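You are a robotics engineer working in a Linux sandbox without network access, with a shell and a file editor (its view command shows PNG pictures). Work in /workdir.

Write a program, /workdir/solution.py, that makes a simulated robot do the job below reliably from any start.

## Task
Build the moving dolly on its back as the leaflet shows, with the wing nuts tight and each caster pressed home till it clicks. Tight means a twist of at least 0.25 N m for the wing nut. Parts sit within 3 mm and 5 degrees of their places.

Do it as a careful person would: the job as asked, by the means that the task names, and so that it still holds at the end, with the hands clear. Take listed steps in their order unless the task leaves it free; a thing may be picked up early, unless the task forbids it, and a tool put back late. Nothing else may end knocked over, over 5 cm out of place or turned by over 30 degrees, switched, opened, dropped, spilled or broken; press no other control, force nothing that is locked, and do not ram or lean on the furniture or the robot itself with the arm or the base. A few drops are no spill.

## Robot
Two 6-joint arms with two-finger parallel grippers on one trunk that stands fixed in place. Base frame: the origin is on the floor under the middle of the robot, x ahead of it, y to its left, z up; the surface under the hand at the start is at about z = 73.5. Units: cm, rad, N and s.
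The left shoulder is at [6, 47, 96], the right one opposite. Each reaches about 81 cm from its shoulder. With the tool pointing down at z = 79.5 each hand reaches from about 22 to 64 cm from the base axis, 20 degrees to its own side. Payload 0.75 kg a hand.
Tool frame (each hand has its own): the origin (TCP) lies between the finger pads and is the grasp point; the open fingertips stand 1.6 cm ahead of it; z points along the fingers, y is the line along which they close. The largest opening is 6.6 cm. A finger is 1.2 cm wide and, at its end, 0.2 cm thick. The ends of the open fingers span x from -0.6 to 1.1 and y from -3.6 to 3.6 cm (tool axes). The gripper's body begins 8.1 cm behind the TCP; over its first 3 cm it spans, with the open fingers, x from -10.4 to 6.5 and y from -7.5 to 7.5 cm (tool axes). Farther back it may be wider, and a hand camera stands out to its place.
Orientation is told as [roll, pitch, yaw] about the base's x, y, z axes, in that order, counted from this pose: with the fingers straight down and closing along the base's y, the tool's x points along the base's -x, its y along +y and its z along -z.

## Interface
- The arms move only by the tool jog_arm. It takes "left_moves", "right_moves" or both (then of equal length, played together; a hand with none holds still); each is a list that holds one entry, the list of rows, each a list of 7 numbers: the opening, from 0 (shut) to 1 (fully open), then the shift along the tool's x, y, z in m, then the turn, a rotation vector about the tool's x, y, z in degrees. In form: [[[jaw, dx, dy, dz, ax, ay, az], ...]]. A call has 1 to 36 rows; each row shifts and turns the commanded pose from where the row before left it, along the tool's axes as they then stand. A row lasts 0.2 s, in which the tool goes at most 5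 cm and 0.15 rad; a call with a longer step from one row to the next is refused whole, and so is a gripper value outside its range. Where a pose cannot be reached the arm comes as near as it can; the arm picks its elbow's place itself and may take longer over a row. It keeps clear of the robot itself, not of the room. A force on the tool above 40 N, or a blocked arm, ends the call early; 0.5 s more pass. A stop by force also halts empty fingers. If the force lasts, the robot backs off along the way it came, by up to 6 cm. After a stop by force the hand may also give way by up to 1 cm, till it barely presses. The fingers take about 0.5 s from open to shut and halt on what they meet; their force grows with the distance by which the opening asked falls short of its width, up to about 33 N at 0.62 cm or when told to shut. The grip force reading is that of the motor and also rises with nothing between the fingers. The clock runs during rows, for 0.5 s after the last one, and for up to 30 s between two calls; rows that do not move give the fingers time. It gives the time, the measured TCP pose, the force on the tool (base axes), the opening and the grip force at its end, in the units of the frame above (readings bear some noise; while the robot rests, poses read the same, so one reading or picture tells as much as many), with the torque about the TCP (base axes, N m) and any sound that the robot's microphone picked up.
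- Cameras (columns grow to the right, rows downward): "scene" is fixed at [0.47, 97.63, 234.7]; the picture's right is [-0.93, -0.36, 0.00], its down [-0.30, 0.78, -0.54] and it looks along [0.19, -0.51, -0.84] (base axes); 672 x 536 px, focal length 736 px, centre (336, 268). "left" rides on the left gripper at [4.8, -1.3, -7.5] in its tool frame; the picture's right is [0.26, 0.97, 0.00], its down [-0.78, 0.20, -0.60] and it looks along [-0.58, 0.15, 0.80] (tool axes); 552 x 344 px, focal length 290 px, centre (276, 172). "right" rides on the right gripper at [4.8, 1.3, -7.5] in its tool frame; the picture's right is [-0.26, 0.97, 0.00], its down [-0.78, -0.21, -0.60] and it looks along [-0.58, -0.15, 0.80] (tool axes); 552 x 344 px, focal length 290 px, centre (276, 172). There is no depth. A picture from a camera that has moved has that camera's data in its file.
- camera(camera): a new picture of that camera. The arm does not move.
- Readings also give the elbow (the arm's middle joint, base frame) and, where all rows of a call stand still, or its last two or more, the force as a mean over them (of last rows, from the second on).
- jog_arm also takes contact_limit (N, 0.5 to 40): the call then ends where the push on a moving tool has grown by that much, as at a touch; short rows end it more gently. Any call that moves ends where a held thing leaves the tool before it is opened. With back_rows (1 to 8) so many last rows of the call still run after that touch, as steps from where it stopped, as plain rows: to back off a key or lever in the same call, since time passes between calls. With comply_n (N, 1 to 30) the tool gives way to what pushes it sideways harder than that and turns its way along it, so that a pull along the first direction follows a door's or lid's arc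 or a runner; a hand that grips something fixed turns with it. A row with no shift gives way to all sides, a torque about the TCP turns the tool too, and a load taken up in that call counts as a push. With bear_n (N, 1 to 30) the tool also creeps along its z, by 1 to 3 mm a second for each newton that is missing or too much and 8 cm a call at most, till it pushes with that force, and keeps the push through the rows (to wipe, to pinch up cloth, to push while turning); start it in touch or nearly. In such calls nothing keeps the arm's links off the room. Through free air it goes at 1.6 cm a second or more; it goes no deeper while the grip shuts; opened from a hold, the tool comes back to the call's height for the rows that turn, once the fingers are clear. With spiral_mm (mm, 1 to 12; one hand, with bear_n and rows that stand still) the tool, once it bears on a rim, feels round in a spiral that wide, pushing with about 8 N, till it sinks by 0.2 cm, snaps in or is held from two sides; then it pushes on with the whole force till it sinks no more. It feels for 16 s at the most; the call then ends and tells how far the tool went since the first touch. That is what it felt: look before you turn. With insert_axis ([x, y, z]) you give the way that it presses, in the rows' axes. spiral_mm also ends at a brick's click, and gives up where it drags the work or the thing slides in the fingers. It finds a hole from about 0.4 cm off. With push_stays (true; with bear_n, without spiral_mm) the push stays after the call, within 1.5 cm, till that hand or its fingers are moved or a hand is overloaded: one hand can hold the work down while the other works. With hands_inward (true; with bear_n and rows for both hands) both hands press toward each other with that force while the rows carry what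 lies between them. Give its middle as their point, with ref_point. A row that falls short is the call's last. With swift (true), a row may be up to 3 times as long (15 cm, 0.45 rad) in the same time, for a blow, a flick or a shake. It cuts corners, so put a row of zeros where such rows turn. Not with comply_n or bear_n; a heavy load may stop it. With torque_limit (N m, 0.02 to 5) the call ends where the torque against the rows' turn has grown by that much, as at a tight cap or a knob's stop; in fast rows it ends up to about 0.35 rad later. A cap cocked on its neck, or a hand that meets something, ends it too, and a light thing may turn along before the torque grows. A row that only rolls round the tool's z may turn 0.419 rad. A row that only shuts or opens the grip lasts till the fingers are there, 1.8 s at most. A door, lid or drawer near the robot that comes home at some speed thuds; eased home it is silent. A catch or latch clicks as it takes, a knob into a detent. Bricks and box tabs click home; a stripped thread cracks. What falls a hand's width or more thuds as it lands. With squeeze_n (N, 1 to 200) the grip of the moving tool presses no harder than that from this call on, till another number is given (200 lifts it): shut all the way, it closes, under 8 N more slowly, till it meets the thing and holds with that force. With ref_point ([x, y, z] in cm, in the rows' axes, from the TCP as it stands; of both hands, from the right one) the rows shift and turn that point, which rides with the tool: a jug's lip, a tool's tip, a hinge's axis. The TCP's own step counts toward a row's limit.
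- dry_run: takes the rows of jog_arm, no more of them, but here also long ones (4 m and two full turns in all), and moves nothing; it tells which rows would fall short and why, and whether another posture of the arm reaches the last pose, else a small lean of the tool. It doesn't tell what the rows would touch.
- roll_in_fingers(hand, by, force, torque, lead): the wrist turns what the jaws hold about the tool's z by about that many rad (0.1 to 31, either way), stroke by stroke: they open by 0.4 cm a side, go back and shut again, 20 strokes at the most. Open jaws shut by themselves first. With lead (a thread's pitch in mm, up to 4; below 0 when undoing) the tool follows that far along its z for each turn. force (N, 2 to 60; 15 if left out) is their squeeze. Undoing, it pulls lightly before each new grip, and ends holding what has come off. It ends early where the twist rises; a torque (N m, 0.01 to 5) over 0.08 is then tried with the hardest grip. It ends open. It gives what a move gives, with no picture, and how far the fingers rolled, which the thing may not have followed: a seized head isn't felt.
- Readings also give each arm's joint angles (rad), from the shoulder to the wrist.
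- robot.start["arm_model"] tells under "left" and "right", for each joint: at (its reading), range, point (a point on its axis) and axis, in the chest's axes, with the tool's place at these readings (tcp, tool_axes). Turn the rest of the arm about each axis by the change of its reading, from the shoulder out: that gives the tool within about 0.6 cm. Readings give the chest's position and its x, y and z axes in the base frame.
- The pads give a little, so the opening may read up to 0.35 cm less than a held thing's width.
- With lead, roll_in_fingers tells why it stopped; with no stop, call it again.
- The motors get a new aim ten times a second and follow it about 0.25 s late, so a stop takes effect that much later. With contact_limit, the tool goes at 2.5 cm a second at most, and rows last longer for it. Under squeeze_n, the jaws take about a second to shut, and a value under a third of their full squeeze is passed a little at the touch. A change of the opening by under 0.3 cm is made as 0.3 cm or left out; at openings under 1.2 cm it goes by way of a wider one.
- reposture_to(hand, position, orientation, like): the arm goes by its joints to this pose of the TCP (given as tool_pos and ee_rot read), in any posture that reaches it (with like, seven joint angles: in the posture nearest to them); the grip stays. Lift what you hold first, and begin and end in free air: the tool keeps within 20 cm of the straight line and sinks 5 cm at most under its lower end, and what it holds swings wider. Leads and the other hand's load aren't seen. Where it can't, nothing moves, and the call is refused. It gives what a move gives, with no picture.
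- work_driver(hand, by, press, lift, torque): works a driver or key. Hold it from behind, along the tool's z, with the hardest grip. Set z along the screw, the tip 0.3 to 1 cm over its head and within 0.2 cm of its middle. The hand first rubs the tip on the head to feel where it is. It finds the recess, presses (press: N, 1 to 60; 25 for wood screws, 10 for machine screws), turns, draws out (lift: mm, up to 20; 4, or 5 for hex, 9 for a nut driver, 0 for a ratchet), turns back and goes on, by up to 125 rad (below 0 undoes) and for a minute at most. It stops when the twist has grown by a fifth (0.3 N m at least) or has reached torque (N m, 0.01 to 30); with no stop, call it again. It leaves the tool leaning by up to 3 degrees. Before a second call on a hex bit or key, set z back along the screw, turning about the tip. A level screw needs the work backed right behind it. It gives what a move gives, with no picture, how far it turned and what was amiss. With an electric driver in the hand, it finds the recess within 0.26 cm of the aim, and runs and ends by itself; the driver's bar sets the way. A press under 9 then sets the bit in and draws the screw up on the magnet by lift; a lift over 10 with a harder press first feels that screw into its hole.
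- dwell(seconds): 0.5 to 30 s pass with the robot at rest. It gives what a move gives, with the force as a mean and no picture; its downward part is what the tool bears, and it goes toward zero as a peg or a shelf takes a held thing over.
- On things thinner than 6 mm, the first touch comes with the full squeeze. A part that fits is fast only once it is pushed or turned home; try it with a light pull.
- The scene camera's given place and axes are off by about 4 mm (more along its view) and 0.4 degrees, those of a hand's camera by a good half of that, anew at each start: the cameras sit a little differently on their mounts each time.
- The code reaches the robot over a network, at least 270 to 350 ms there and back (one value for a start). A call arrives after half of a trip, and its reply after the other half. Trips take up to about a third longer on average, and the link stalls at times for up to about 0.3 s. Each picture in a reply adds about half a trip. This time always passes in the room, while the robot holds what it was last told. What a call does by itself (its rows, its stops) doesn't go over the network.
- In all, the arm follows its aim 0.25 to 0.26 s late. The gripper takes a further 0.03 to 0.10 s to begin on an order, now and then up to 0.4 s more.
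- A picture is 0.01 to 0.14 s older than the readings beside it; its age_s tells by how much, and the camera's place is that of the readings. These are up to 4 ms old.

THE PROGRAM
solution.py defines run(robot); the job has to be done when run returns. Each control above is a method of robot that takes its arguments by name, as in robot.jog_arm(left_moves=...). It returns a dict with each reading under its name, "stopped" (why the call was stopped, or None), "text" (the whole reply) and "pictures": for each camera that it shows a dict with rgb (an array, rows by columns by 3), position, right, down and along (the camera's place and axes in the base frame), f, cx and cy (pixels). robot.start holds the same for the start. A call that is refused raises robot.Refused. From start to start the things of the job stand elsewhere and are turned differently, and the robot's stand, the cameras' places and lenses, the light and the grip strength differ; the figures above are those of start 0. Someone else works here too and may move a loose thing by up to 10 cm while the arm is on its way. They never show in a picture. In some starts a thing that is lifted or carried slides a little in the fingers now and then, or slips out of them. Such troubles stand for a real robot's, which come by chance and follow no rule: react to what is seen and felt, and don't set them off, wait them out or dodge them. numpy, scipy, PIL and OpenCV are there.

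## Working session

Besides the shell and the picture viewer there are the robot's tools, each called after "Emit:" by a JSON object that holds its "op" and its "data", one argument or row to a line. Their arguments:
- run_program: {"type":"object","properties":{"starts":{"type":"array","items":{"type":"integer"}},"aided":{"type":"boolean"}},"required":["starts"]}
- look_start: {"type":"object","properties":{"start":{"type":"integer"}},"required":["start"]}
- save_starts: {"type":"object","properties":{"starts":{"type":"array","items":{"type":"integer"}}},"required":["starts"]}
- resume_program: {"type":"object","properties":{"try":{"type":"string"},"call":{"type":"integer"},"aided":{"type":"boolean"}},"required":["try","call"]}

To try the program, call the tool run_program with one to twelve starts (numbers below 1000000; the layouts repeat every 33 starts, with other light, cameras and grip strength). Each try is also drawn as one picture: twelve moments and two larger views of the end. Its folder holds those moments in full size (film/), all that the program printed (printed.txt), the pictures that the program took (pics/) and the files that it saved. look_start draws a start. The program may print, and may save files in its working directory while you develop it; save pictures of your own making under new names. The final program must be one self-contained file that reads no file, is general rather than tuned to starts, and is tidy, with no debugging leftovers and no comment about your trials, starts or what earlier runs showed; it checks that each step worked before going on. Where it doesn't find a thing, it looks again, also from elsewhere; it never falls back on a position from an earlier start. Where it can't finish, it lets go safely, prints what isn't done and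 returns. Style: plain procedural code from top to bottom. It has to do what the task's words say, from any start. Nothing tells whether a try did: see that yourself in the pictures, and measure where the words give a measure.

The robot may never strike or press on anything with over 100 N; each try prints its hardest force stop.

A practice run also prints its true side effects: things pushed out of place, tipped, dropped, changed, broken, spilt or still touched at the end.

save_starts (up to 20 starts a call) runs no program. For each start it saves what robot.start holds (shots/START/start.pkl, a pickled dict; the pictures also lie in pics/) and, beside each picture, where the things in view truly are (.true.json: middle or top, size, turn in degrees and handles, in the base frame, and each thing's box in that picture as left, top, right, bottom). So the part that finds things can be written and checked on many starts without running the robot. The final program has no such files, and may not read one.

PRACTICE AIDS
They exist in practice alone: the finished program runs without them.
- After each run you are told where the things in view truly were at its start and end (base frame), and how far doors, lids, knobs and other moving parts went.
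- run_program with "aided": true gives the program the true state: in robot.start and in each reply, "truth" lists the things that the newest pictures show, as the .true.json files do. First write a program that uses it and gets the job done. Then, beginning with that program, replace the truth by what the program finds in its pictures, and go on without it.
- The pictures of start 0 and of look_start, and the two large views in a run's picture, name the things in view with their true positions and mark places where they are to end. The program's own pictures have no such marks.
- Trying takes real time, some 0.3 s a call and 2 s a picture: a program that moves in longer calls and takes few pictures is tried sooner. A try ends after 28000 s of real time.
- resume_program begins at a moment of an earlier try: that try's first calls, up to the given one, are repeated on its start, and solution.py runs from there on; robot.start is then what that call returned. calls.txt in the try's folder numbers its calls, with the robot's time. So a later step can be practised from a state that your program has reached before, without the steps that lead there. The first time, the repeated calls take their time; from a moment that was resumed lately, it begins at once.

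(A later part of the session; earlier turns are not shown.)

```bash
cd /workdir && cat src/p3_vision.py src/p4_room.py
```

```text
# ---------------------------------------------------------------- fitting shapes to the edges in pictures

OPPONENT = np.array([[.33, .34, .33], [2, -2, 0], [0, 2, -2.]])


def square(R):
    u, _, v = np.linalg.svd(R)
    return u @ v


def view_of(picture):
    axes = np.array([picture['right'], picture['down'], picture['along']]).T
    return dict(T=frame(square(axes), picture['position']), f=picture['f'], fingers=[],
                centre=np.array([picture['cx'], picture['cy']]) - 0.5, rgb=picture['rgb'],
                image=cv2.GaussianBlur(picture['rgb'].astype(np.float32), (0, 0), 0.6))


def project(view, points):
    p = apply(inv(view['T']), points)
    return p[..., :2] / np.maximum(p[..., 2:], 1e-3) * view['f'] + view['centre']


def rays_of(view, pixels):
    flat = (np.asarray(pixels, float) - view['centre']) / view['f']
    return unit(np.concatenate([flat, np.ones(flat.shape[:-1] + (1,))], axis=-1)) @ view['T'][:3, :3].T


def aimed_at(rays, mid, size):
    return np.flatnonzero(rays @ mid > np.sqrt(mid @ mid - size ** 2)) if mid @ mid > size ** 2 else np.arange(len(rays))


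def cast(eye, rays, things):
    """For each ray the depth, material, face normal and number of the thing that it meets first."""
    depth, stuff = np.full(len(rays), 1e4), np.full(len(rays), TABLE)
    face, owner = np.zeros((len(rays), 3)), np.full(len(rays), -1)
    for k, thing in enumerate(things):
        near = aimed_at(rays, thing['T'][:3, 3] - eye, RADIUS[thing['kind']])
        origin, ways = apply(inv(thing['T']), eye), rays[near] @ thing['T'][:3, :3]
        for s in SHAPES[thing['kind']] if len(near) else []:
            some = aimed_at(ways, s['mid'] - origin, s['size'])
            if not len(some):
                continue
            slope = ways[some] @ s['planes'][:, :3].T + 1e-12
            at = -(s['planes'][:, :3] @ origin + s['planes'][:, 3]) / slope
            entries = np.where(slope < 0, at, -1e9)
            first, entry, some = entries.argmax(1), entries.max(1), near[some]
            hit = (entry < np.where(slope > 0, at, 1e9).min(1)) & (entry > 0) & (entry < depth[some])
            some = some[hit]
            depth[some], stuff[some], owner[some] = entry[hit], s['stuff'], k
            face[some] = s['planes'][first[hit], :3] @ thing['T'][:3, :3].T
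    return depth, stuff, face, owner


def outline(thing, eye):
    """Points on a thing's edges and on the limbs of its round bodies, with the ways these run."""
    points, ways = [], []
    for s in SHAPES[thing['kind']]:
        points.append(s['points'])
        ways.append(s['ways'])
        if s['cone']:
            T, r0, z0, r1, z1 = s['cone']
            x, y, z = apply(inv(thing['T'] @ T), eye)
            half = np.arccos(np.clip((r0 + (r1 - r0) * (z - z0) / (z1 - z0)) / np.hypot(x, y), -1, 1))
            n = max(1, round((z1 - z0) / 0.25))
            for a in np.arctan2(y, x) + np.array([half, -half]) if 0 < half < PI else []:
                low, high = apply(T, [[r0 * np.cos(a), r0 * np.sin(a), z0], [r1 * np.cos(a), r1 * np.sin(a), z1]])
                points.append(low + (high - low) * (np.arange(n)[:, None] + 0.5) / n)
                ways.append(np.tile(unit(high - low), (n, 1)))
    return apply(thing['T'], np.vstack(points)), np.vstack(ways) @ thing['T'][:3, :3].T


def edges(view, used, others, reach):
    """The visible edge points of the used things, and how well the picture shows such an edge across each."""
    eye, (height, width) = view['T'][:3, 3], view['image'].shape[:2]
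    things = used + without(others + view['fingers'], *used)
    lines = [outline(thing, eye) for thing in used]
    who = np.concatenate([np.full(len(points), k) for k, (points, _) in enumerate(lines)])
    points, ways = np.vstack([p for p, _ in lines]), np.vstack([w for _, w in lines])
    pixels, depth = project(view, points), (points - eye) @ view['T'][:3, 2]
    along = project(view, points + 0.01 * ways) - pixels
    ok = (depth > 1) & (pixels > 3).all(1) & (pixels < [width - 4, height - 4]).all(1) & (abs(along).sum(1) > 1e-4)
    points, who, pixels, along, depth = points[ok], who[ok], pixels[ok], unit(along[ok]), depth[ok]
    across = along @ [[0, 1], [-1, 0]]
    probes = np.vstack([pixels + k * across for k in (0, -1.1, 1.1, -4, 4)])
    far, stuff, face, owner = (a.reshape(5, len(points), *a.shape[1:]) for a in cast(eye, rays_of(view, probes), things))
    fingers = used[0]['kind'] == 'finger'
    crease = ((face[1] * face[2]).sum(1) < 0.75) | (abs(far[1] - far[2]) > 0.6 + 0.02 * depth)
    ok = (far[0] > np.linalg.norm(points - eye, axis=1) - 0.12) & ((owner[1] == who) | (owner[2] == who))
    ok &= (stuff[1] != stuff[2]) if fingers else ((stuff[1] != stuff[2]) | crease) & (stuff != FINGER).all(0)
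    if not ok.any():
        return None
    points, who, pixels, along, depth, across = (a[ok] for a in (points, who, pixels, along, depth, across))
    before, after = stuff[1, ok], stuff[2, ok]
    track = pixels[:, None] + np.arange(-reach - 1, reach + 1.01, 0.5)[:, None] * across[:, None]
    profile = sum(cv2.remap(view['image'], (track + k * along[:, None]).astype(np.float32), None, cv2.INTER_LINEAR,
                            borderMode=cv2.BORDER_REPLICATE) for k in (-1, 0, 1)) / 3
    slope = (profile[:, 2:] - profile[:, :-2]) / (cv2.blur(profile, (13, 1))[:, 1:-1] + 25) @ OPPONENT.T
    step = (TINT[after] - TINT[before]) * [1, 2, 2]
    step[((before == STEEL) | (after == STEEL)) & (abs(step[:, 0]) < 0.7) | (before + after == TABLE + PINE), 0] = 0
    sure = np.linalg.norm(step, axis=1) > 0.35
    score = np.where(sure[:, None], np.einsum('psc,pc->ps', slope, unit(step)), abs(slope[..., 0])).clip(0)
    pull = np.c_[across, -(across * (pixels - view['centre'])).sum(1) / view['f']] * (view['f'] / depth)[:, None]
    return dict(points=points, who=who, pixels=pixels, score=score, weight=np.where(sure, 1.0, 0.35),
                pull=pull @ view['T'][:3, :3].T)


def ridges(score, offsets, near, width):
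    """For each edge point the best ridge of its score near a given offset: where it lies and how clear it is."""
    mid = score[:, 1:-1]
    strength = mid / (mid + 0.06) * (mid >= score[:, :-2]) * (mid > score[:, 2:])
    j = (np.sqrt(mid) * strength * np.exp(-0.5 * ((offsets[1:-1] - near[:, None]) / width) ** 2)).argmax(1)
    i = np.arange(len(j))
    a, b, c = score[i, j], score[i, j + 1], score[i, j + 2]
    return offsets[j + 1] + 0.25 * (a - c) / np.minimum(a - 2 * b + c, -1e-9) * (strength[i, j] > 0), strength[i, j]


def rough_step(found, A, moved, reach):
    """A random search for the motion that lays the most edge points on edges of the picture."""
    soft = found['score'] / (found['score'] + 0.12) * found['weight'][:, None]
    pool, spread = np.zeros((1, A.shape[1])), 1.0
    for blur in (reach / 5, reach / 8, reach / 12, reach / 20):
        field = cv2.GaussianBlur(cv2.dilate(soft, np.ones((1, 2 * int(blur) + 1))), (0, 1), max(blur, 1.5))
        field[:, [0, -1]] = 0
        tries = np.vstack([pool, pool[RANDOM.integers(len(pool), size=1000)] + spread * RANDOM.normal(size=(1000, A.shape[1]))])
        at = np.clip(((tries @ A.T + reach + 0.5) * 2 + 0.5).astype(int), 0, field.shape[1] - 1)
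        value = field[np.arange(len(A)), at].mean(1) - 0.002 * ((tries + moved) ** 2).sum(1)
        pool, spread = tries[np.argsort(-value)[:20]], spread * 0.4
    return pool[0]


def fit(views, used, others, freedoms, reaches=(8, 4, 2.5)):
    """Moves the used things till their edges lie on those in the views.

    A freedom is (things that move together, frame of that motion, spread of its six parts). Each used thing gets
    its 'match' (the share of its visible edge that is found) and 'seen' (how much edge is visible).
    Returns the covariance of the motions, or None where too little is in view."""
    spread = np.concatenate([f[2] for f in freedoms])
    moved = np.zeros(len(spread))
    for thing in used:
        thing.update(match=0.0, seen=0.0)
    for reach in reaches:
        found = [e for e in (edges(view, used, others, reach) for view in views) if e]
        if sum(len(e['who']) for e in found) < 8:
            return None
        found = {key: np.concatenate([e[key] for e in found]) for key in found[0]}
        columns = []
        for members, P, _ in freedoms:
            moves = np.array([any(thing is m for m in members) for thing in used])[found['who'], None]
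            columns += [moves * found['pull'] @ P[:3, :3],
                        moves * np.cross(found['points'] - P[:3, 3], found['pull']) @ P[:3, :3]]
        A, offsets = np.hstack(columns) * spread, np.arange(-reach - 0.5, reach + 0.51, 0.5)
        x, width = np.zeros(len(spread)), reach / 2
        if reach > 12:
            x, width = rough_step(found, A, moved, reach), max(reach / 8, 1.5)
        for _ in range(6):
            at, strength = ridges(found['score'], offsets, A @ x, width)
            trust = found['weight'] * strength / (1 + ((at - A @ x) / (0.6 * width)) ** 2) ** 2 / max(width, 1) ** 2
            stiffness = (A.T * trust) @ A + np.eye(len(x))
            x, width = np.linalg.solve(stiffness, (A.T * trust) @ at - moved), max(width * 0.75, 0.8)
        moved += x
        for (members, P, _), six in zip(freedoms, (x * spread).reshape(-1, 6)):
            for thing in members:
                thing['T'] = P @ motion(six) @ inv(P) @ thing['T']
    good = (abs(at - A @ x) < 1.2) & (strength > 0.35)
    for k, thing in enumerate(used):
        weight = found['weight'] * (found['who'] == k)
        thing.update(seen=weight.sum(), match=(weight * good).sum() / max(weight.sum(), 1e-6))
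    STATE['drawn'] = dict(pixels=found['pixels'], good=good)  # DEV
    return np.linalg.inv(stiffness) * np.outer(spread, spread)


# ---------------------------------------------------------------- free room round the hand

CELL, MAP_ORIGIN, MAP_SIZE, MAP_LEVELS, FAR_ENOUGH = 0.25, np.array([8.0, -72.0]), np.array([320, 576]), 72, 8.0
PLATFORM_X, PLATFORM_Z = 17.5, 83.7
LEAFLET_HALF, LEAFLET_HEIGHT, LEAFLET_SLOPE = 21.0, 26.6, 0.545


def hand_cloud():
    """Points on the hand as (x, y, z, the way they move on opening, padding)."""
    points = []
    for z in (1.59, 1.2, 0.7, 0.1, -0.6, -1.5, -2.8, -4.3):
        k = (1.59 - z) / 5.89
        x0, x1, inner, outer = -0.19 - 2.12 * k, 0.78 + 1.2 * k, 0.58 * k, 0.2 + 2.58 * k
        for side in (-1, 1):
            points += [(x, side * y, z, side, 0.4 * k) for x, y in
                       ((x0, inner), (x1, inner), (x0, outer), (x1, outer), ((x0 + x1) / 2, outer))]
    points += [(3.3, side * y, -5.3, side, 0.4) for y in (0.7, 2.5) for side in (-1, 1)]
    points += [(x, y, -8.1, 0, 0.4) for x in (-3, 0, 3) for y in (-7.5, -4, 0, 4, 7.5)]
    points += [(x, y, z, 0, 0.8) for x, z in ((-6, -9), (-10.4, -9), (-10.4, -14)) for y in (-2.4, 2.4)]
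    points += [(6.3, y, z, 0, 0.5) for y in (-2.2, 2.2) for z in (-7.2, -9.2)]
    points += [(0, 0, z, 0, 3.8) for z in (-14, -18, -22)]
    return np.array(points)


def body_cloud(kind):
    points = np.vstack([s['points'] for s in SHAPES[kind]])
    return points[np.unique(np.floor(points / 0.9), axis=0, return_index=True)[1]]


HAND_CLOUD = hand_cloud()
CLOUDS = {kind: body_cloud(kind) for kind in SHAPES}


def cells_of(points):
    cells = ((points[..., :2] - MAP_ORIGIN) / CELL + 0.5).astype(np.int32)
    return cells[..., 0].clip(0, MAP_SIZE[0] - 1), cells[..., 1].clip(0, MAP_SIZE[1] - 1)


def room_of(things, steep):
    """A height map of the things and, level by level, the distance to them; height counts steep times."""
    tops = np.full(MAP_SIZE, TABLE_Z, np.float32)
    for thing in things:
        i, j = cells_of(apply(thing['T'], CORNERS[thing['kind']]))
        i, j = (a.ravel() for a in np.meshgrid(np.arange(i.min(), i.max() + 1), np.arange(j.min(), j.max() + 1)))
        eye = thing['T'][:3, 3] + [0, 0, 500]
        rays = unit(np.c_[MAP_ORIGIN + CELL * np.c_[i, j], np.full(len(i), TABLE_Z + 2)] - eye)
        tops[i, j] = np.maximum(tops[i, j], eye[2] + cast(eye, rays, [thing])[0] * rays[:, 2])
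    gaps, below = [], np.full(MAP_SIZE, FAR_ENOUGH, np.float32)
    for level in TABLE_Z + 0.05 + CELL * np.arange(MAP_LEVELS):
        below = np.minimum(below + steep * CELL, FAR_ENOUGH)
        if level < tops.max():
            below = np.minimum(below, CELL * (cv2.distanceTransform((tops <= level).astype(np.uint8), cv2.DIST_L2, 5) - 0.5))
        gaps.append(below)
    return dict(tops=tops, gaps=np.array(gaps), steep=steep)


def platform_gap(points):
    x, y, z = np.moveaxis(points, -1, 0)
    return np.minimum(np.maximum(x - PLATFORM_X, z - PLATFORM_Z), np.maximum(np.hypot(x - 6, abs(y) - 47) - 7.5, z - 101))


def gap_at(room, points):
    """How far points are from anything."""
    i, j = cells_of(points)
    level = ((points[..., 2] - TABLE_Z) / CELL + 0.5).astype(np.int32).clip(0, MAP_LEVELS - 1)
    gap = np.minimum(room['gaps'][level, i, j], room['steep'] * (points[..., 2] - room['tops'][i, j]))
    x, y, z = np.moveaxis(apply(inv(STATE['leaflet']), points), -1, 0)
    leaflet = np.maximum(np.maximum(0.88 * (LEAFLET_SLOPE * z - x), abs(y) - LEAFLET_HALF), z - LEAFLET_HEIGHT)
    return np.minimum(np.minimum(gap, leaflet - 1.0), platform_gap(points))


def hand_points(tools, opening):
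    points = HAND_CLOUD[:, :3] + np.asarray(opening)[..., None, None] / 2 * HAND_CLOUD[:, 3:4] * [0, 1, 0]
    return apply(tools, points)


def hand_gap(room, hand, q, opening):
    """The hand's least gap. The robot also keeps off its platform by the motors' reckoning."""
    gap = np.minimum(gap_at(room, hand_points(tool_at(hand, q), opening) - HAND_CLOUD[:, 4:] * [0, 0, 0.5]),
                     platform_gap(hand_points(forward(hand, q), opening)) + 0.3)
    return (gap - HAND_CLOUD[:, 4]).min(axis=-1)


def room_for(*free, steep=3):
    """The room among all things but the given ones and those in a hand."""
    return room_of([t for t in without(STATE['things'], *free) if not t['held'] and t['T'] is not None], steep)
```

```bash
cd /workdir && cat src/p5_moves.py src/p6_looks.py
```

```text
# ---------------------------------------------------------------- moving the arms

FULL_OPEN = 6.6
PLAY = np.array([2.0, 10.0, 6.0, 4.0, 5.0, 3.0]) / 1000


def take_reading(reply):
    for hand in SIDE:
        told = frame(Rotation.from_euler('xyz', reply[hand + '_ee_rot']).as_matrix(), reply[hand + '_tool_pos']) @ DOWN
        STATE[hand].update(q=inverse(hand, told), width=reply[hand + '_width'], force=np.array(reply[hand + '_force']),
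                           torque=np.array(reply[hand + '_wrist_torque']))
    for thing in STATE['things']:
        if thing['held']:
            thing['T'] = tool_of(thing['held']) @ thing['grip']


def held_by(hand):
    return next((thing for thing in STATE['things'] if thing['held'] == hand), None)


def drive(hand, path, opening=None, touching=False, **options):
    """Runs the joints along a path, leading each by the play that friction gives it. Returns the last reply.

    In free air the orders count on from where the arm has got to; in touch they count on from the last order,
    so that what the arm presses with is known and can be taken back."""
    arm = STATE[hand]
    if opening is not None:
        arm['opening'] = float(np.clip(opening, 0, FULL_OPEN))
    rows, orders, q, before = [], [], arm['aim'], dict(arm)
    for target in path:
        arm['way'], q = np.clip(arm['way'] + (target - q) / 0.0015, -1, 1), target
        order = forward(hand, target + arm['play'] * arm['way'])
        six = six_of(inv(arm['order']) @ order)
        n = int(max(np.linalg.norm(six[:3]) / 4.5, np.linalg.norm(six[3:]) / 0.14)) + 1
        for pose in [arm['order'] @ motion(six * k / n) for k in range(1, n + 1)]:
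            step = six_of(inv(orders[-1] if orders else arm['order']) @ pose)
            rows.append([arm['opening'] / FULL_OPEN, *(step[:3] / 100).tolist(), *np.degrees(step[3:]).tolist()])
            orders.append(pose)
        arm['order'] = order
    for first in range(0, len(rows), 36):
        reply = STATE['robot'].jog_arm(**{hand + '_moves': [rows[first:first + 36]]}, **options)
        take_reading(reply)
        reply['short'] = 'out of reach' in reply['text']
        trace_reply(hand, reply, q)  # DEV
        if reply['stopped'] or reply['short']:
            break
    if reply['stopped']:
        arm['way'] = np.zeros(6)
    elif not (touching or before['touching'] or reply['short']) and abs(q - before['aim']).max() < 0.15:
        learnt = arm['play'] + 0.12 * (arm['way'] - before['way']) * (q - arm['q']).clip(-2 * PLAY, 2 * PLAY)
        arm['play'] = learnt.clip(0.3 * PLAY, 2 * PLAY)
    arm.update(aim=q, touching=touching)
    if reply['stopped'] or reply['short'] or not touching:
        arm.update(aim=arm['q'], order=forward(hand, arm['q'] + arm['play'] * arm['way']))
    return reply


def glide(hand, T, step=1.5, **options):
    """Takes the tool to T in a straight line; False where that is out of reach or the call was stopped."""
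    path = joints_for(hand, line(tool_at(hand, STATE[hand]['aim']), T, step))
    if path[:, 2].min() < 0.3 or path[:, 4].min() < 0.12 or abs(path[:, 5]).max() > 3.04:
        return False
    reply = drive(hand, path, **options)
    return not (reply['stopped'] or reply['short'])


def settle(hand, T, points=((0, 0, 1),), across=0.08, height=0.15, tries=5):
    """Corrects the pose till the given points of the tool read close to where T has them."""
    for k in range(tries + 1):
        off = apply(tool_of(hand), points) - apply(T, points)
        if np.linalg.norm(off[:, :2], axis=1).max() < across and abs(off[:, 2].mean()) < height:
            break
        if k == tries or not glide(hand, T):
            break
    trace('settle', k, off.round(2).tolist(), STATE[hand]['play'] * 1000)  # DEV
    return abs(off).max() < 0.6


def work_jaws(hand, opening, touching=False, **options):
    return drive(hand, [STATE[hand]['aim']] * 2, opening, touching, **options)


def joint_line(hand, qa, qb):
    tools = forward(hand, np.linspace(qa, qb, 9))
    steps = six_of(inv(tools[:-1]) @ tools[1:])
    n = int(8 * max(np.linalg.norm(steps[:, :3], axis=1).max() / 3.2, np.linalg.norm(steps[:, 3:], axis=1).max() / 0.12)) + 1
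    return np.linspace(qa, qb, n + 1)[1:]


def raised(hand, q, z):
    """The arm's joints with the tool at least at height z, drawn in as far as the reach needs."""
    T = tool_at(hand, q)
    inward = unit(np.array([6, 47 * SIDE[hand]]) - T[:2, 3])
    for draw in (0, 1, 2, 4, 6):
        up = joints_for(hand, shift(*(inward * draw), max(z - T[2, 3], 0)) @ T)
        if up[2] > 0.4:
            break
    return up.clip(np.minimum(JOINT_LOW, q), np.maximum(JOINT_HIGH, q))


def path_gaps(room, hand, path, opening):
    gaps, load = hand_gap(room, hand, path, opening), held_by(hand)
    if load:
        gaps = np.minimum(gaps, gap_at(room, apply(tool_at(hand, path) @ load['grip'], CLOUDS[load['kind']])).min(axis=-1))
    return gaps


def travel(hand, T, opening=None):
    """Takes the tool to T over the things on the table, by the lowest way that leaves room."""
    arm, room = STATE[hand], room_for(steep=1)
    qa, qb = arm['q'], joints_for(hand, T)
    width = max(arm['width'], opening or 0)
    best = (-np.inf, None)
    for z in (0, 82, 84, 86, 89, 92, 96, 101):
        for draw in (0, 0.25, -0.25):
            ua, ub = raised(hand, qa, z), raised(hand, qb, z)
            middle = (ua + ub) / 2 + draw * np.array([0, -1, 1, 0, 0, 0])
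            stops = [qa, ua, middle.clip(JOINT_LOW, JOINT_HIGH), ub, qb]
            path = np.vstack([joint_line(hand, a, b) for a, b in zip(stops, stops[1:]) if abs(a - b).max() > 1e-4] + [[qb]])
            fine = np.vstack([[qa], np.linspace(np.vstack([[qa], path[:-1]]), path, 4, axis=1)[:, 1:].reshape(-1, 6)])
            gaps, tools = path_gaps(room, hand, fine, width), tool_at(hand, fine)
            needed = np.minimum(gaps[0] + 0.5 * apart(tools, tools[0]), gaps[-1] + 0.5 * apart(tools, tools[-1])) - 0.4
            spare = (gaps - np.minimum(needed, 2.2)).min()
            if spare > best[0]:
                best = (spare, path)
            if spare >= 0:
                break
        if spare >= 0:
            break
    trace('travel', hand, z, draw, round(best[0], 2), len(best[1]))  # DEV
    reply = drive(hand, best[1], opening)
    return not (reply['stopped'] or reply['short'])


def park(hand):
    if not STATE[hand]['parked']:
        travel(hand, shift(27, 52 * SIDE[hand], 100) @ DOWN, FULL_OPEN)
        STATE[hand]['parked'] = True


def take_turn(hand):
    """One arm works at a time; the other waits at its own side."""
    park('left' if hand == 'right' else 'right')
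    STATE[hand]['parked'] = False


# ---------------------------------------------------------------- looking

ERROR_SPREAD = np.array([.006] * 3 + [.035] * 3 + [.7] * 3 + [.06] * 3 + [.004] * 3)


def told_mount(hand):
    s = SIDE[hand]
    return frame(square(np.array([[0.2558 * s, -0.7756, -0.5771], [0.9667, 0.2054 * s, 0.1525 * s], [0, -0.597, 0.8023]])),
                 [4.77, -1.26 * s, -7.52])


def find_mount(hand, picture):
    """Where the camera truly sits on the hand, from the open fingers in its picture."""
    view = dict(view_of(picture), T=told_mount(hand))
    fingers = fingers_at(np.eye(4), STATE[hand]['width'])
    fit([view], fingers, [], [(fingers, view['T'], [0.2] * 3 + [0.003] * 3)], (20, 8, 4))
    trace('mount', hand, [round(f['match'], 2) for f in fingers])  # DEV
    return shift(0, STATE[hand]['width'] / 2) @ inv(fingers[0]['T']) @ view['T']


def look(camera):
    view = view_of(STATE['robot'].camera(camera=camera)['pictures'][camera])
    if camera in SIDE:
        view['q'] = inverse(camera, view['T'] @ inv(told_mount(camera)))
        view['tool'] = tool_at(camera, view['q'])
        view.update(T=view['tool'] @ STATE[camera]['mount'], fingers=fingers_at(view['tool'], STATE[camera]['width']))
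    return view


def placed():
    return [thing for thing in STATE['things'] if thing['T'] is not None]


def assembly():
    return [STATE['deck']] + [thing for thing in STATE['things'] if thing['seat'] is not None]


def move_assembly(T):
    change = T @ inv(STATE['deck']['T'])
    for thing in assembly():
        thing['T'] = change @ thing['T']


def flat_at(x, y, yaw):
    return shift(x, y, TABLE_Z) @ rz(yaw)


def level_assembly():
    T = STATE['deck']['T']
    move_assembly(flat_at(T[0, 3], T[1, 3], yaw_of(T)))


def solve_errors(sights):
    """Both arms' errors and the deck's place, from where each picture puts its hand over the deck."""
    T = STATE['deck']['T']
    spread = np.r_[ERROR_SPREAD, ERROR_SPREAD, 3, 3, 0.2]
    start = np.r_[np.zeros(30), T[0, 3], T[1, 3], yaw_of(T)]

    def misfit(x):
        values, rows = start + x * spread, [x]
        for errors, hand in zip((values[:15], values[15:30]), SIDE):
            own = [s for s in sights if s['hand'] == hand]
            if own:
                eyes = tool_at(hand, np.array([s['q'] for s in own]), errors) @ STATE[hand]['mount']
                off = six_of(inv(eyes) @ flat_at(*values[30:]) @ inv(np.array([s['deck'] for s in own])))
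                off = np.einsum('nij,nj->ni', np.array([s['weight'] for s in own]), off)
                rows.append((off / (1 + (off ** 2).sum(1, keepdims=True) / 25) ** 0.25).ravel())
        return np.concatenate(rows)

    result = least_squares(misfit, np.zeros(33), max_nfev=40)
    values = start + result.x * spread
    STATE['left']['errors'], STATE['right']['errors'] = values[:15], values[15:30]
    move_assembly(flat_at(*values[30:]))
    return np.linalg.norm(result.fun[33:].reshape(-1, 6), axis=1)


def sight_deck(hand, sights):
    """Adds to the sights where the deck lies in the hand's camera."""
    view, deck = look(hand), STATE['deck']
    known = sum(s['hand'] == hand for s in sights)
    for spread, reaches in (([0.5] * 3 + [0.015] * 3, (20, 8, 4, 2.5)), ([1] * 3 + [0.04] * 3, (48, 12, 6, 3)),
                            ([2] * 3 + [0.06] * 3, (80, 24, 8, 3)))[known < 2:]:
        seen = dict(deck)
        doubt = fit([view], [seen], without(placed(), deck), [([seen], view['T'], spread)], reaches)
        trace_view('sight', view, seen)  # DEV
        if doubt is not None and seen['match'] > 0.72 and seen['seen'] > 50:
            doubt = doubt + np.diag([0.03] * 3 + [0.0012] * 3) ** 2
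            sights.append(dict(hand=hand, q=view['q'], deck=inv(view['T']) @ seen['T'],
                               weight=np.linalg.cholesky(np.linalg.inv(doubt)).T))
            off = solve_errors(sights)
            trace('errors', off.round(1), STATE[hand]['errors'].round(3))  # DEV
            return True
    return False


def viewpoint(hand, target, distance, heading, tilt, roll=0.0):
    """A tool pose whose camera has the target in the part of its picture that the fingers leave free."""
    return shift(*target) @ rz(heading) @ ry(-tilt) @ DOWN @ rz(roll) @ shift(-4.8 + 0.4 * distance, 0, 7.5 - distance)


def calibrate(hand, sights):
    """Looks at the deck from postures that differ in every joint."""
    s, wanted = SIDE[hand], len(sights) + 8
    take_turn(hand)
    room = room_for(steep=1)
    x, y = STATE['deck']['T'][:2, 3]
    n = 600
    poses = np.array([viewpoint(hand, (x + a, y + s * b, 75), d, -s * heading, tilt, roll) for a, b, d, heading, tilt, roll in
                      RANDOM.uniform([-8, 2, 21, -1, -0.25, -1.2], [4, 16, 30, 2.2, 0.5, 1.2], (n, 6))])
    q = joints_for(hand, poses)
    ok = in_range(q) & (q[:, 2] > 0.55) & (q[:, 4] > 0.5) & (abs(q[:, 5]) < 2.6) & (poses[:, 2, 3] > 87)
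    ok &= hand_gap(room, hand, q, FULL_OPEN) > 2
    q, used = q[ok], [STATE[hand]['q']]
    for _ in range(14):
        scale = np.array([2, 2, 1.5, 1.5, 1.5, 0.7])
        novelty = np.linalg.norm((q[:, None] - np.array(used)) * scale, axis=2).min(1)
        used.append(q[np.argmax(novelty - 0.35 * abs(q - STATE[hand]['q']).max(1))])
        travel(hand, tool_at(hand, used[-1]), FULL_OPEN)
        sight_deck(hand, sights)
        if len(sights) == wanted:
            break
    return len(sights) > wanted - 4
```

```bash
cd /workdir && cat src/p7_plans.py src/p8_skills.py src/dev.py x1.py
```

```text
# ---------------------------------------------------------------- choosing hands, grasps and places to hand over

PINCH = (0.3, 0, 1.14)
TO_PINCH = shift(*np.negative(PINCH))
WIDTH = dict(spine=3.0, rail=4.56, nut=1.66, ring=5.56, caster=4.98)
BACK_OFF = 4.5
SET_DOWN_COST = 5.0
HALF_TURNS, ALL_ROUND = rz(np.array([0, PI])), rz(np.arange(24) * PI / 12)
ALIKE = dict(spine=HALF_TURNS, rail=HALF_TURNS, nut=HALF_TURNS, ring=ALL_ROUND, caster=np.eye(4)[None])
ALIKE_IN_SEAT = dict(ALIKE, nut=ALL_ROUND, caster=ALL_ROUND)


def resting(kind, up):
    """The pose of a thing that lies on a top with its own direction up pointing upward."""
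    T = frame(Rotation.align_vectors([[0, 0, 1]], [up])[0].as_matrix(), 0)
    return shift(z=-apply(T, CORNERS[kind])[:, 2].min()) @ T


RESTS = {kind: [resting(kind, (0, 0, 1))] for kind in ('deck', 'stand', 'spine', 'rail', 'nut', 'ring')}
RESTS['caster'] = [resting('caster', (-0.18, side * 0.98, -0.08)) for side in (1, -1)]


def depth_in(kind, points):
    return np.max([-(points @ s['planes'][:, :3].T + s['planes'][:, 3]).max(axis=-1) for s in SHAPES[kind]], axis=0)


def grasps_of(kind):
    """The ways to hold a part: the tool's pose on it, the opening to come with, and a cost."""
    tilts = np.radians([0, 10, -10, 20, -20, 32, -32, 44, -44])
    if kind == 'spine':
        ways = [(shift(x, 0, 0.1) @ ry(t), 0.1 * x * x) for x in (0, 2, -2, 4, -4) for t in tilts]
    elif kind == 'rail':
        ways = [(shift(0, y, 1.6 if y else 2.4) @ rz(PI / 2) @ ry(t), 0.15 * y * y) for y in (0, 3, -3) for t in tilts]
    elif kind == 'nut':
        ways = [(shift(z=0.85) @ ry(t), 0) for t in tilts]
    elif kind == 'ring':
        ways = [(shift(z=0.15) @ ry(t), 0) for t in tilts]
    else:
        ways = [(shift(*WHEEL) @ ry(round_wheel) @ rx(t) @ rz(flip * PI / 2) @ shift(z=-0.35), abs(round_wheel))
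                for round_wheel in np.radians([0, 17, -17, 34, 50]) for flip in (1, -1)
                for t in np.radians([0, 20, -20, 42, -42, 52, -52, 70, -70, 86, -86, 106, -106, 126, -126])]
    grasps = [(T @ DOWN @ TO_PINCH, min(WIDTH[kind] + spare, FULL_OPEN), cost + extra)
              for T, cost in ways for spare, extra in ((1.4, 0), (0.75, 1.2))]
    grasps = [g for g in grasps if depth_in(kind, hand_points(g[0], g[1])).max() < -0.1]
    return dict(zip(('T', 'opening', 'cost'), map(np.array, zip(*grasps))))


GRASPS = {kind: grasps_of(kind) for kind in WIDTH}


def strain(q):
    """The cost of coming near the ends of the joints' ranges."""
    margin = np.minimum(q - JOINT_LOW, JOINT_HIGH - q)
    return 2.5 * np.exp(-margin.clip(0) / [0.1, 0.08, 0.12, 0.2, 0.2, 0.15]).sum(axis=-1)


def pose_costs(room, hand, tools, openings, rise=BACK_OFF):
    """What it costs to work at these tool poses; infinite where one is out of reach or has no room."""
    shape, tools = tools.shape[:-2], tools.reshape(-1, 4, 4)
    openings, costs = np.broadcast_to(openings, shape).ravel(), np.full(len(tools), np.inf)
    some = np.flatnonzero(tools[:, 2, 2] < -0.55)
    q, back, up = (joints_for(hand, T) for T in (tools[some], tools[some] @ shift(z=-BACK_OFF), shift(z=rise) @ tools[some]))
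    ok = in_range(q) & in_range(back) & in_range(up + [0, 0, 0.08, 0, 0, 0])
    some, q, back = some[ok], q[ok], back[ok]
    for part in np.array_split(np.arange(len(some)), len(some) // 2000 + 1):
        gap = hand_gap(room, hand, q[part], openings[some[part]])
        part, gap = part[gap > 0.1], gap[gap > 0.1]
        for k in (0.3, 0.65, 1):
            gap = np.minimum(gap, hand_gap(room, hand, q[part] + k * (back[part] - q[part]), openings[some[part]]))
        lean = PI - lean_of(tools[some[part]])
        costs[some[part]] = np.where(gap > 0.1, 5 * np.exp((0.1 - gap) / 0.3) + strain(q[part]) + 2 * lean ** 2, np.inf)
    return costs.reshape(shape)


def grasp_costs(room, kind, poses):
    """Costs by hand, pose and grasp."""
    grasps = GRASPS[kind]
    return np.array([pose_costs(room, hand, poses[..., None, :, :] @ grasps['T'], grasps['opening']) for hand in SIDE]) + grasps['cost']


def seat_costs(room, kind, seat):
    costs = grasp_costs(room, kind, STATE['deck']['T'] @ seat @ ALIKE_IN_SEAT[kind]).min(axis=1)
    if kind == 'nut':
        costs[:, lean_of(GRASPS[kind]['T'] @ DOWN) > 0.05] = np.inf
    return costs


def spare_places(room, kind):
    """Poses on the deck or the table where a part can lie free and steady."""
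    deck = STATE['deck']['T']
    spots = [apply(deck, (x, y, 0)) for x in (-11, -7.5, -4, 0, 4, 7.5, 11) for y in (-8.4, -7, -5, 5, 7, 8.4)]
    spots += [(x, y, 0) for x in np.arange(24, 58, 5.5) for y in np.arange(-56, 50, 6.0)]
    turns = rz(yaw_of(deck) + np.arange(dict(ring=1, caster=12).get(kind, 6)) * PI / 6)
    spots = np.array(spots)
    spots[:, 2] = room['tops'][cells_of(spots)]
    spots = spots[(spots[:, 2] < TABLE_Z + 0.05) | (abs(spots[:, 2] - TABLE_Z - DECK_TOP) < 0.05)]
    poses = (shift(*spots.T)[:, None, None] @ turns[:, None] @ np.array(RESTS[kind])).reshape(-1, 4, 4)
    top = np.repeat(spots[:, 2], len(poses) // len(spots))[:, None]
    points = apply(poses, CLOUDS[kind])
    under = np.linalg.norm(CLOUDS[kind][:, :2], axis=1) < 7.5
    steady = (abs(room['tops'][cells_of(points[:, under])] - top) < 0.05).all(axis=1) & (points[..., 1].min(axis=1) > -59)
    points[..., 2] = top + 0.6
    gaps = gap_at(room, points).min(axis=1)
    poses, gaps = poses[steady & (gaps > 0.7)], gaps[steady & (gaps > 0.7)]
    some = np.argsort(abs(poses[:, 1, 3] + 8) + RANDOM.uniform(0, 45, len(poses)))[:360]
    return poses[some], 3 * np.exp((0.7 - gaps[some]) / 0.4)


def ways_on(room, kind, seat):
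    """For each hand and grasp: the cost of going straight to the seat, and of going by each spare place."""
    straight = seat_costs(room, kind, seat)
    places, place_costs = spare_places(room, kind)
    at_place = grasp_costs(room, kind, places[:, None] @ ALIKE[kind]).min(axis=2)
    onward = straight
    for _ in range(2):
        from_place = (at_place + onward[:, None]).min(axis=(0, 2), initial=np.inf)
        by_place = at_place + (from_place + place_costs + SET_DOWN_COST)[:, None]
        onward = np.minimum(straight, by_place.min(axis=1, initial=np.inf))
    return dict(straight=straight, by_place=by_place, onward=onward, places=places)


def best_grasp(thing, ways):
    """The cheapest first move for a thing: (cost, hand, number of the grasp, the turn of the thing it goes with)."""
    kind = thing['kind']
    costs = grasp_costs(room_for(thing), kind, thing['T'] @ ALIKE[kind]) + ways['onward'][:, None]
    h, alike, g = np.unravel_index(costs.argmin(), costs.shape)
    return costs.min(), list(SIDE)[h], g, ALIKE[kind][alike]


def seats_of(kind):
    """A kind's seats on the deck, the right end and the far side first."""
    top = DECK_TOP + RAIL_TOP
    corners = [(x, y) for x in (1, -1) for y in (1, -1)]
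    return dict(spine=[shift(z=DECK_TOP + 0.8)], rail=[shift(x * STUD_X, 0, DECK_TOP) for x in (1, -1)],
                nut=[shift(x * STUD_X, y * STUD_Y, top) for x, y in corners],
                ring=[shift(x * STUD_X, y * BOSS_Y, top + 0.7) for x, y in corners],
                caster=[shift(x * STUD_X, y * BOSS_Y, DECK_TOP + BOSS_TOP) for x, y in corners])[kind]


# ---------------------------------------------------------------- taking, carrying and seating parts

SQUEEZE = dict(spine=200, rail=200, nut=200, ring=15, caster=200)
# How far over its seat a part first meets what it goes on, and the points of it that have to line up.
ENTRY = dict(spine=PEG_TOP - DECK_TOP, rail=STUD_TOP - DECK_TOP, nut=STUD_TOP - DECK_TOP - RAIL_TOP, ring=BOSS_TOP - RAIL_TOP,
             caster=STEM)
MATING = dict(spine=[(-PEG_X, 0, -0.8), (PEG_X, 0, -0.8)], rail=[(0, -STUD_Y, 0), (0, STUD_Y, 0)], nut=[(0, 0, 0)],
              ring=[(0, 0, -0.7)], caster=[(0, 0, -STEM)])
MATCH = dict(deck=0.65, stand=0.55, spine=0.6, rail=0.55, nut=0.5, ring=0.55, caster=0.55)


def matches(thing):
    return thing['match'] > MATCH[thing['kind']] and thing['seen'] > 8


def refit(thing, view, slack):
    """Fits a loose thing anew, from near where it was."""
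    tilt = 0.08 if thing['kind'] == 'caster' else 0.01
    spread = [slack, slack, 0.06 + tilt, tilt, tilt, slack / max(RADIUS[thing['kind']], 3) * 1.5]
    trial = dict(thing)
    fit([view], [trial], without(placed(), thing), [([trial], level_at(thing['T']), spread)], (int(40 * slack) + 6, 8, 4, 2.5))
    trace_view('refit', view, trial)  # DEV
    trace('moved', six_of(inv(thing['T']) @ trial['T']))  # DEV
    if matches(trial):
        thing['T'] = trial['T']
    return matches(trial)


def refit_grip(hand, view, slack=1.0):
    """Fits how the part lies in the fingers."""
    thing = held_by(hand)
    trial = dict(thing, T=view['tool'] @ thing['grip'])
    spread = slack * np.array([0.2, 0.12, 0.15, 0.03, 0.08, 0.03])
    fit([view], [trial], without(placed(), thing), [([trial], view['tool'] @ shift(*PINCH), spread)], (int(24 * slack), 8, 4, 2.5))
    trace_view('grip', view, trial)  # DEV
    trace('slid', six_of(TO_PINCH @ inv(view['tool']) @ trial['T'] @ inv(thing['grip']) @ shift(*PINCH)).round(3).tolist())  # DEV
    if matches(trial):
        thing.update(grip=inv(view['tool']) @ trial['T'], T=trial['T'])
    return matches(trial)


def refit_assembly(view, slack=0.3):
    level_assembly()
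    before, parts = STATE['deck']['T'], [t for t in assembly() if t['kind'] in ('deck', 'spine', 'rail', 'ring')]
    trials = [dict(t) for t in parts]
    pivot = shift(*view['tool'][:2, 3], TABLE_Z + 3)
    fit([view], trials, without(placed(), *parts), [(trials, pivot, [slack, slack, 0.1, 0.003, 0.003, slack / 25])],
        (int(40 * slack) + 6, 8, 4, 2.5))
    seen = sum(t['seen'] for t in trials)
    good = seen > 20 and sum(t['seen'] * t['match'] for t in trials) > 0.55 * seen
    trace_view('assembly', view, *trials)  # DEV
    trace('deck moved', six_of(inv(before) @ trials[0]['T']).round(3).tolist())  # DEV
    if good:
        move_assembly(trials[0]['T'])
    return good


def take(thing, hand, g, alike):
    kind = thing['kind']
    grasp, opening = alike @ GRASPS[kind]['T'][g], GRASPS[kind]['opening'][g]
    take_turn(hand)
    if not travel(hand, thing['T'] @ grasp @ shift(z=-BACK_OFF), FULL_OPEN):
        return False
    before = thing['T']
    if not refit(thing, look(hand), 0.6):
        return False
    glide(hand, thing['T'] @ grasp @ shift(z=-2.4), opening=opening)
    settle(hand, thing['T'] @ grasp @ shift(z=-2.4), across=0.15, height=0.3, tries=2)
    if not refit(thing, look(hand), 0.2):
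        return False
    glide(hand, thing['T'] @ grasp @ shift(z=-0.6), 0.7)
    glide(hand, thing['T'] @ grasp, 0.7)
    settle(hand, thing['T'] @ grasp, across=0.12, height=0.12, tries=3)
    work_jaws(hand, 0, squeeze_n=SQUEEZE[kind])
    thing.update(held=hand, grip=inv(tool_of(hand)) @ thing['T'])
    glide(hand, shift(z=BACK_OFF) @ tool_of(hand))
    return refit_grip(hand, look(hand))


def let_go(hand, opening):
    thing = held_by(hand)
    thing['held'] = None
    work_jaws(hand, opening)
    glide(hand, tool_of(hand) @ shift(z=-BACK_OFF))


def set_down(hand, places):
    thing = held_by(hand)
    kind = thing['kind']
    tools = places @ inv(thing['grip'])
    T = tools[pose_costs(room_for(), hand, tools, min(WIDTH[kind] + 0.8, FULL_OPEN)).argmin()]
    travel(hand, shift(z=3) @ T)
    glide(hand, shift(z=0.8) @ T)
    glide(hand, shift(z=0.1) @ T, 0.5)
    settle(hand, shift(z=0.05) @ T, across=0.3, height=0.12, tries=2)
    thing['T'] = T @ thing['grip']
    let_go(hand, min(WIDTH[kind] + 1.2, FULL_OPEN))
    return refit(thing, look(hand), 0.4)


def line_up(hand, seat):
    """Brings the held part just over its seat. Returns the seat, turned as the part is to sit in it."""
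    thing = held_by(hand)
    kind = thing['kind']
    seats = seat @ ALIKE_IN_SEAT[kind]
    costs = pose_costs(room_for(), hand, STATE['deck']['T'] @ seats @ inv(thing['grip']), min(WIDTH[kind] + 0.8, FULL_OPEN))
    trace('seat costs', costs.round(1))  # DEV
    seat = seats[costs.argmin()]

    def over(height):
        return shift(z=ENTRY[kind] + height) @ STATE['deck']['T'] @ seat @ inv(thing['grip'])

    travel(hand, over(2.5))
    for height, slack in ((1.2, 0.4), (0.45, 0.15)):
        view = look(hand)
        refit_grip(hand, view, slack * 2)
        refit_assembly(view, slack)
        glide(hand, over(height), 0.7)
        settle(hand, over(height), apply(thing['grip'], MATING[kind]), across=0.06 if height < 1 else 0.15, height=0.25)
    return seat


def lower_in(hand, seat):
    thing = held_by(hand)
    kind = thing['kind']
    home = STATE['deck']['T'] @ seat @ inv(thing['grip'])
    for h in [*np.arange(ENTRY[kind] - 0.4, 0.2, -1.0), 0, -0.4]:
        glide(hand, shift(z=h) @ home, 0.4, touching=True)
        trace('lower', round(h, 2), six_of(inv(STATE['deck']['T'] @ seat) @ thing['T']).round(3).tolist())  # DEV


import pickle, os, time
LOG = dict(lines=[], views=[], n=0)
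np.set_printoptions(precision=2, suppress=True, linewidth=200)


def trace(*words):
    LOG['lines'].append(' '.join(str(w) for w in words))
    if LOG.get('echo'):
        print(LOG['lines'][-1])


def trace_reply(hand, reply, q):
    arm = STATE[hand]
    off = tool_of(hand)[:3, 3] - tool_at(hand, q)[:3, 3]
    extra = [l for l in reply['text'].split('\n') if not l.startswith(('time', 'left_', 'right_', 'chest', 'left joints', 'right joints'))]
    LOG['truth'] = reply.get('truth', LOG.get('truth'))
    trace('   ', hand[0], 't=%.0f' % reply['time'], 'at', tool_of(hand)[:3, 3], 'off', off, 'w', arm['width'], 'g', reply[hand + '_grasp_force'], 'F', arm['force'], 'M', arm['torque'],
          reply['stopped'] or '', ' | '.join(extra))


def trace_view(tag, view, *things):
    LOG['n'] += 1
    im = cv2.resize(view['rgb'], None, fx=1.5, fy=1.5, interpolation=cv2.INTER_CUBIC)
    d = STATE.pop('drawn', None)
    if d:
        for p, g in zip(d['pixels'], d['good']):
            cv2.circle(im, tuple(np.round(((p + .5) * 1.5 - .5) * 16).astype(int)), 14, (0, 255, 0) if g else (255, 0, 255), -1, cv2.LINE_AA, 4)
    words = ' '.join('%s %.2f/%.0f' % (t['kind'], t.get('match', 0), t.get('seen', 0)) for t in things)
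    cv2.putText(im, '%d %s' % (LOG['n'], tag), (4, 18), 0, 0.6, (255, 255, 0), 2)
    trace('view', LOG['n'], tag, words)
    if not LOG.get('nosave'):
        cv2.imwrite('f%03d.jpg' % LOG['n'], im[..., ::-1], [cv2.IMWRITE_JPEG_QUALITY, 88])
        LOG['views'].append(dict(n=LOG['n'], tag=tag, view={k: v for k, v in view.items() if k not in ('rgb', 'image')},
                                 png=cv2.imencode('.png', view['rgb'])[1], things=[dict(t) for t in STATE['things']], used=[dict(t) for t in things]))


def trace_save():
    open('trace.txt', 'w').write('\n'.join(LOG['lines']) + '\n')
    pickle.dump(dict(views=LOG['views'], states=LOG.get('states')), open('trace.pkl', 'wb'))


def trace_state(tag):
    LOG.setdefault('states', {})[tag] = pickle.dumps({k: v for k, v in STATE.items() if k not in ('robot', 'drawn')})
    trace('STATE', tag)


KIND_OF = {'dolly deck': 'deck', 'dolly spine': 'spine', 'dolly rail': 'rail', 'wing nut': 'nut', 'bumper ring': 'ring', 'stem caster': 'caster', 'caster stand': 'stand'}


def truth_things(truth):
    out = []
    for t in truth:
        kind = KIND_OF[t['name']]
        yaw = np.radians(t['yaw'])
        T = flat_at(*t['centre'][:2], yaw) @ shift(z={'spine': 0.8, 'ring': 0.7}.get(kind, 0))
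        if kind == 'caster':
            T = shift(*t['centre']) @ rz(yaw) @ rx(np.radians(t['tilt'])) @ shift(-1.05, 0, -1.7)
        if not any(o['kind'] == kind and apart(o['T'], T) < 1 for o in out):
            out.append(new_thing(kind, T))
    return outcat: x1.py: No such file or directory
```

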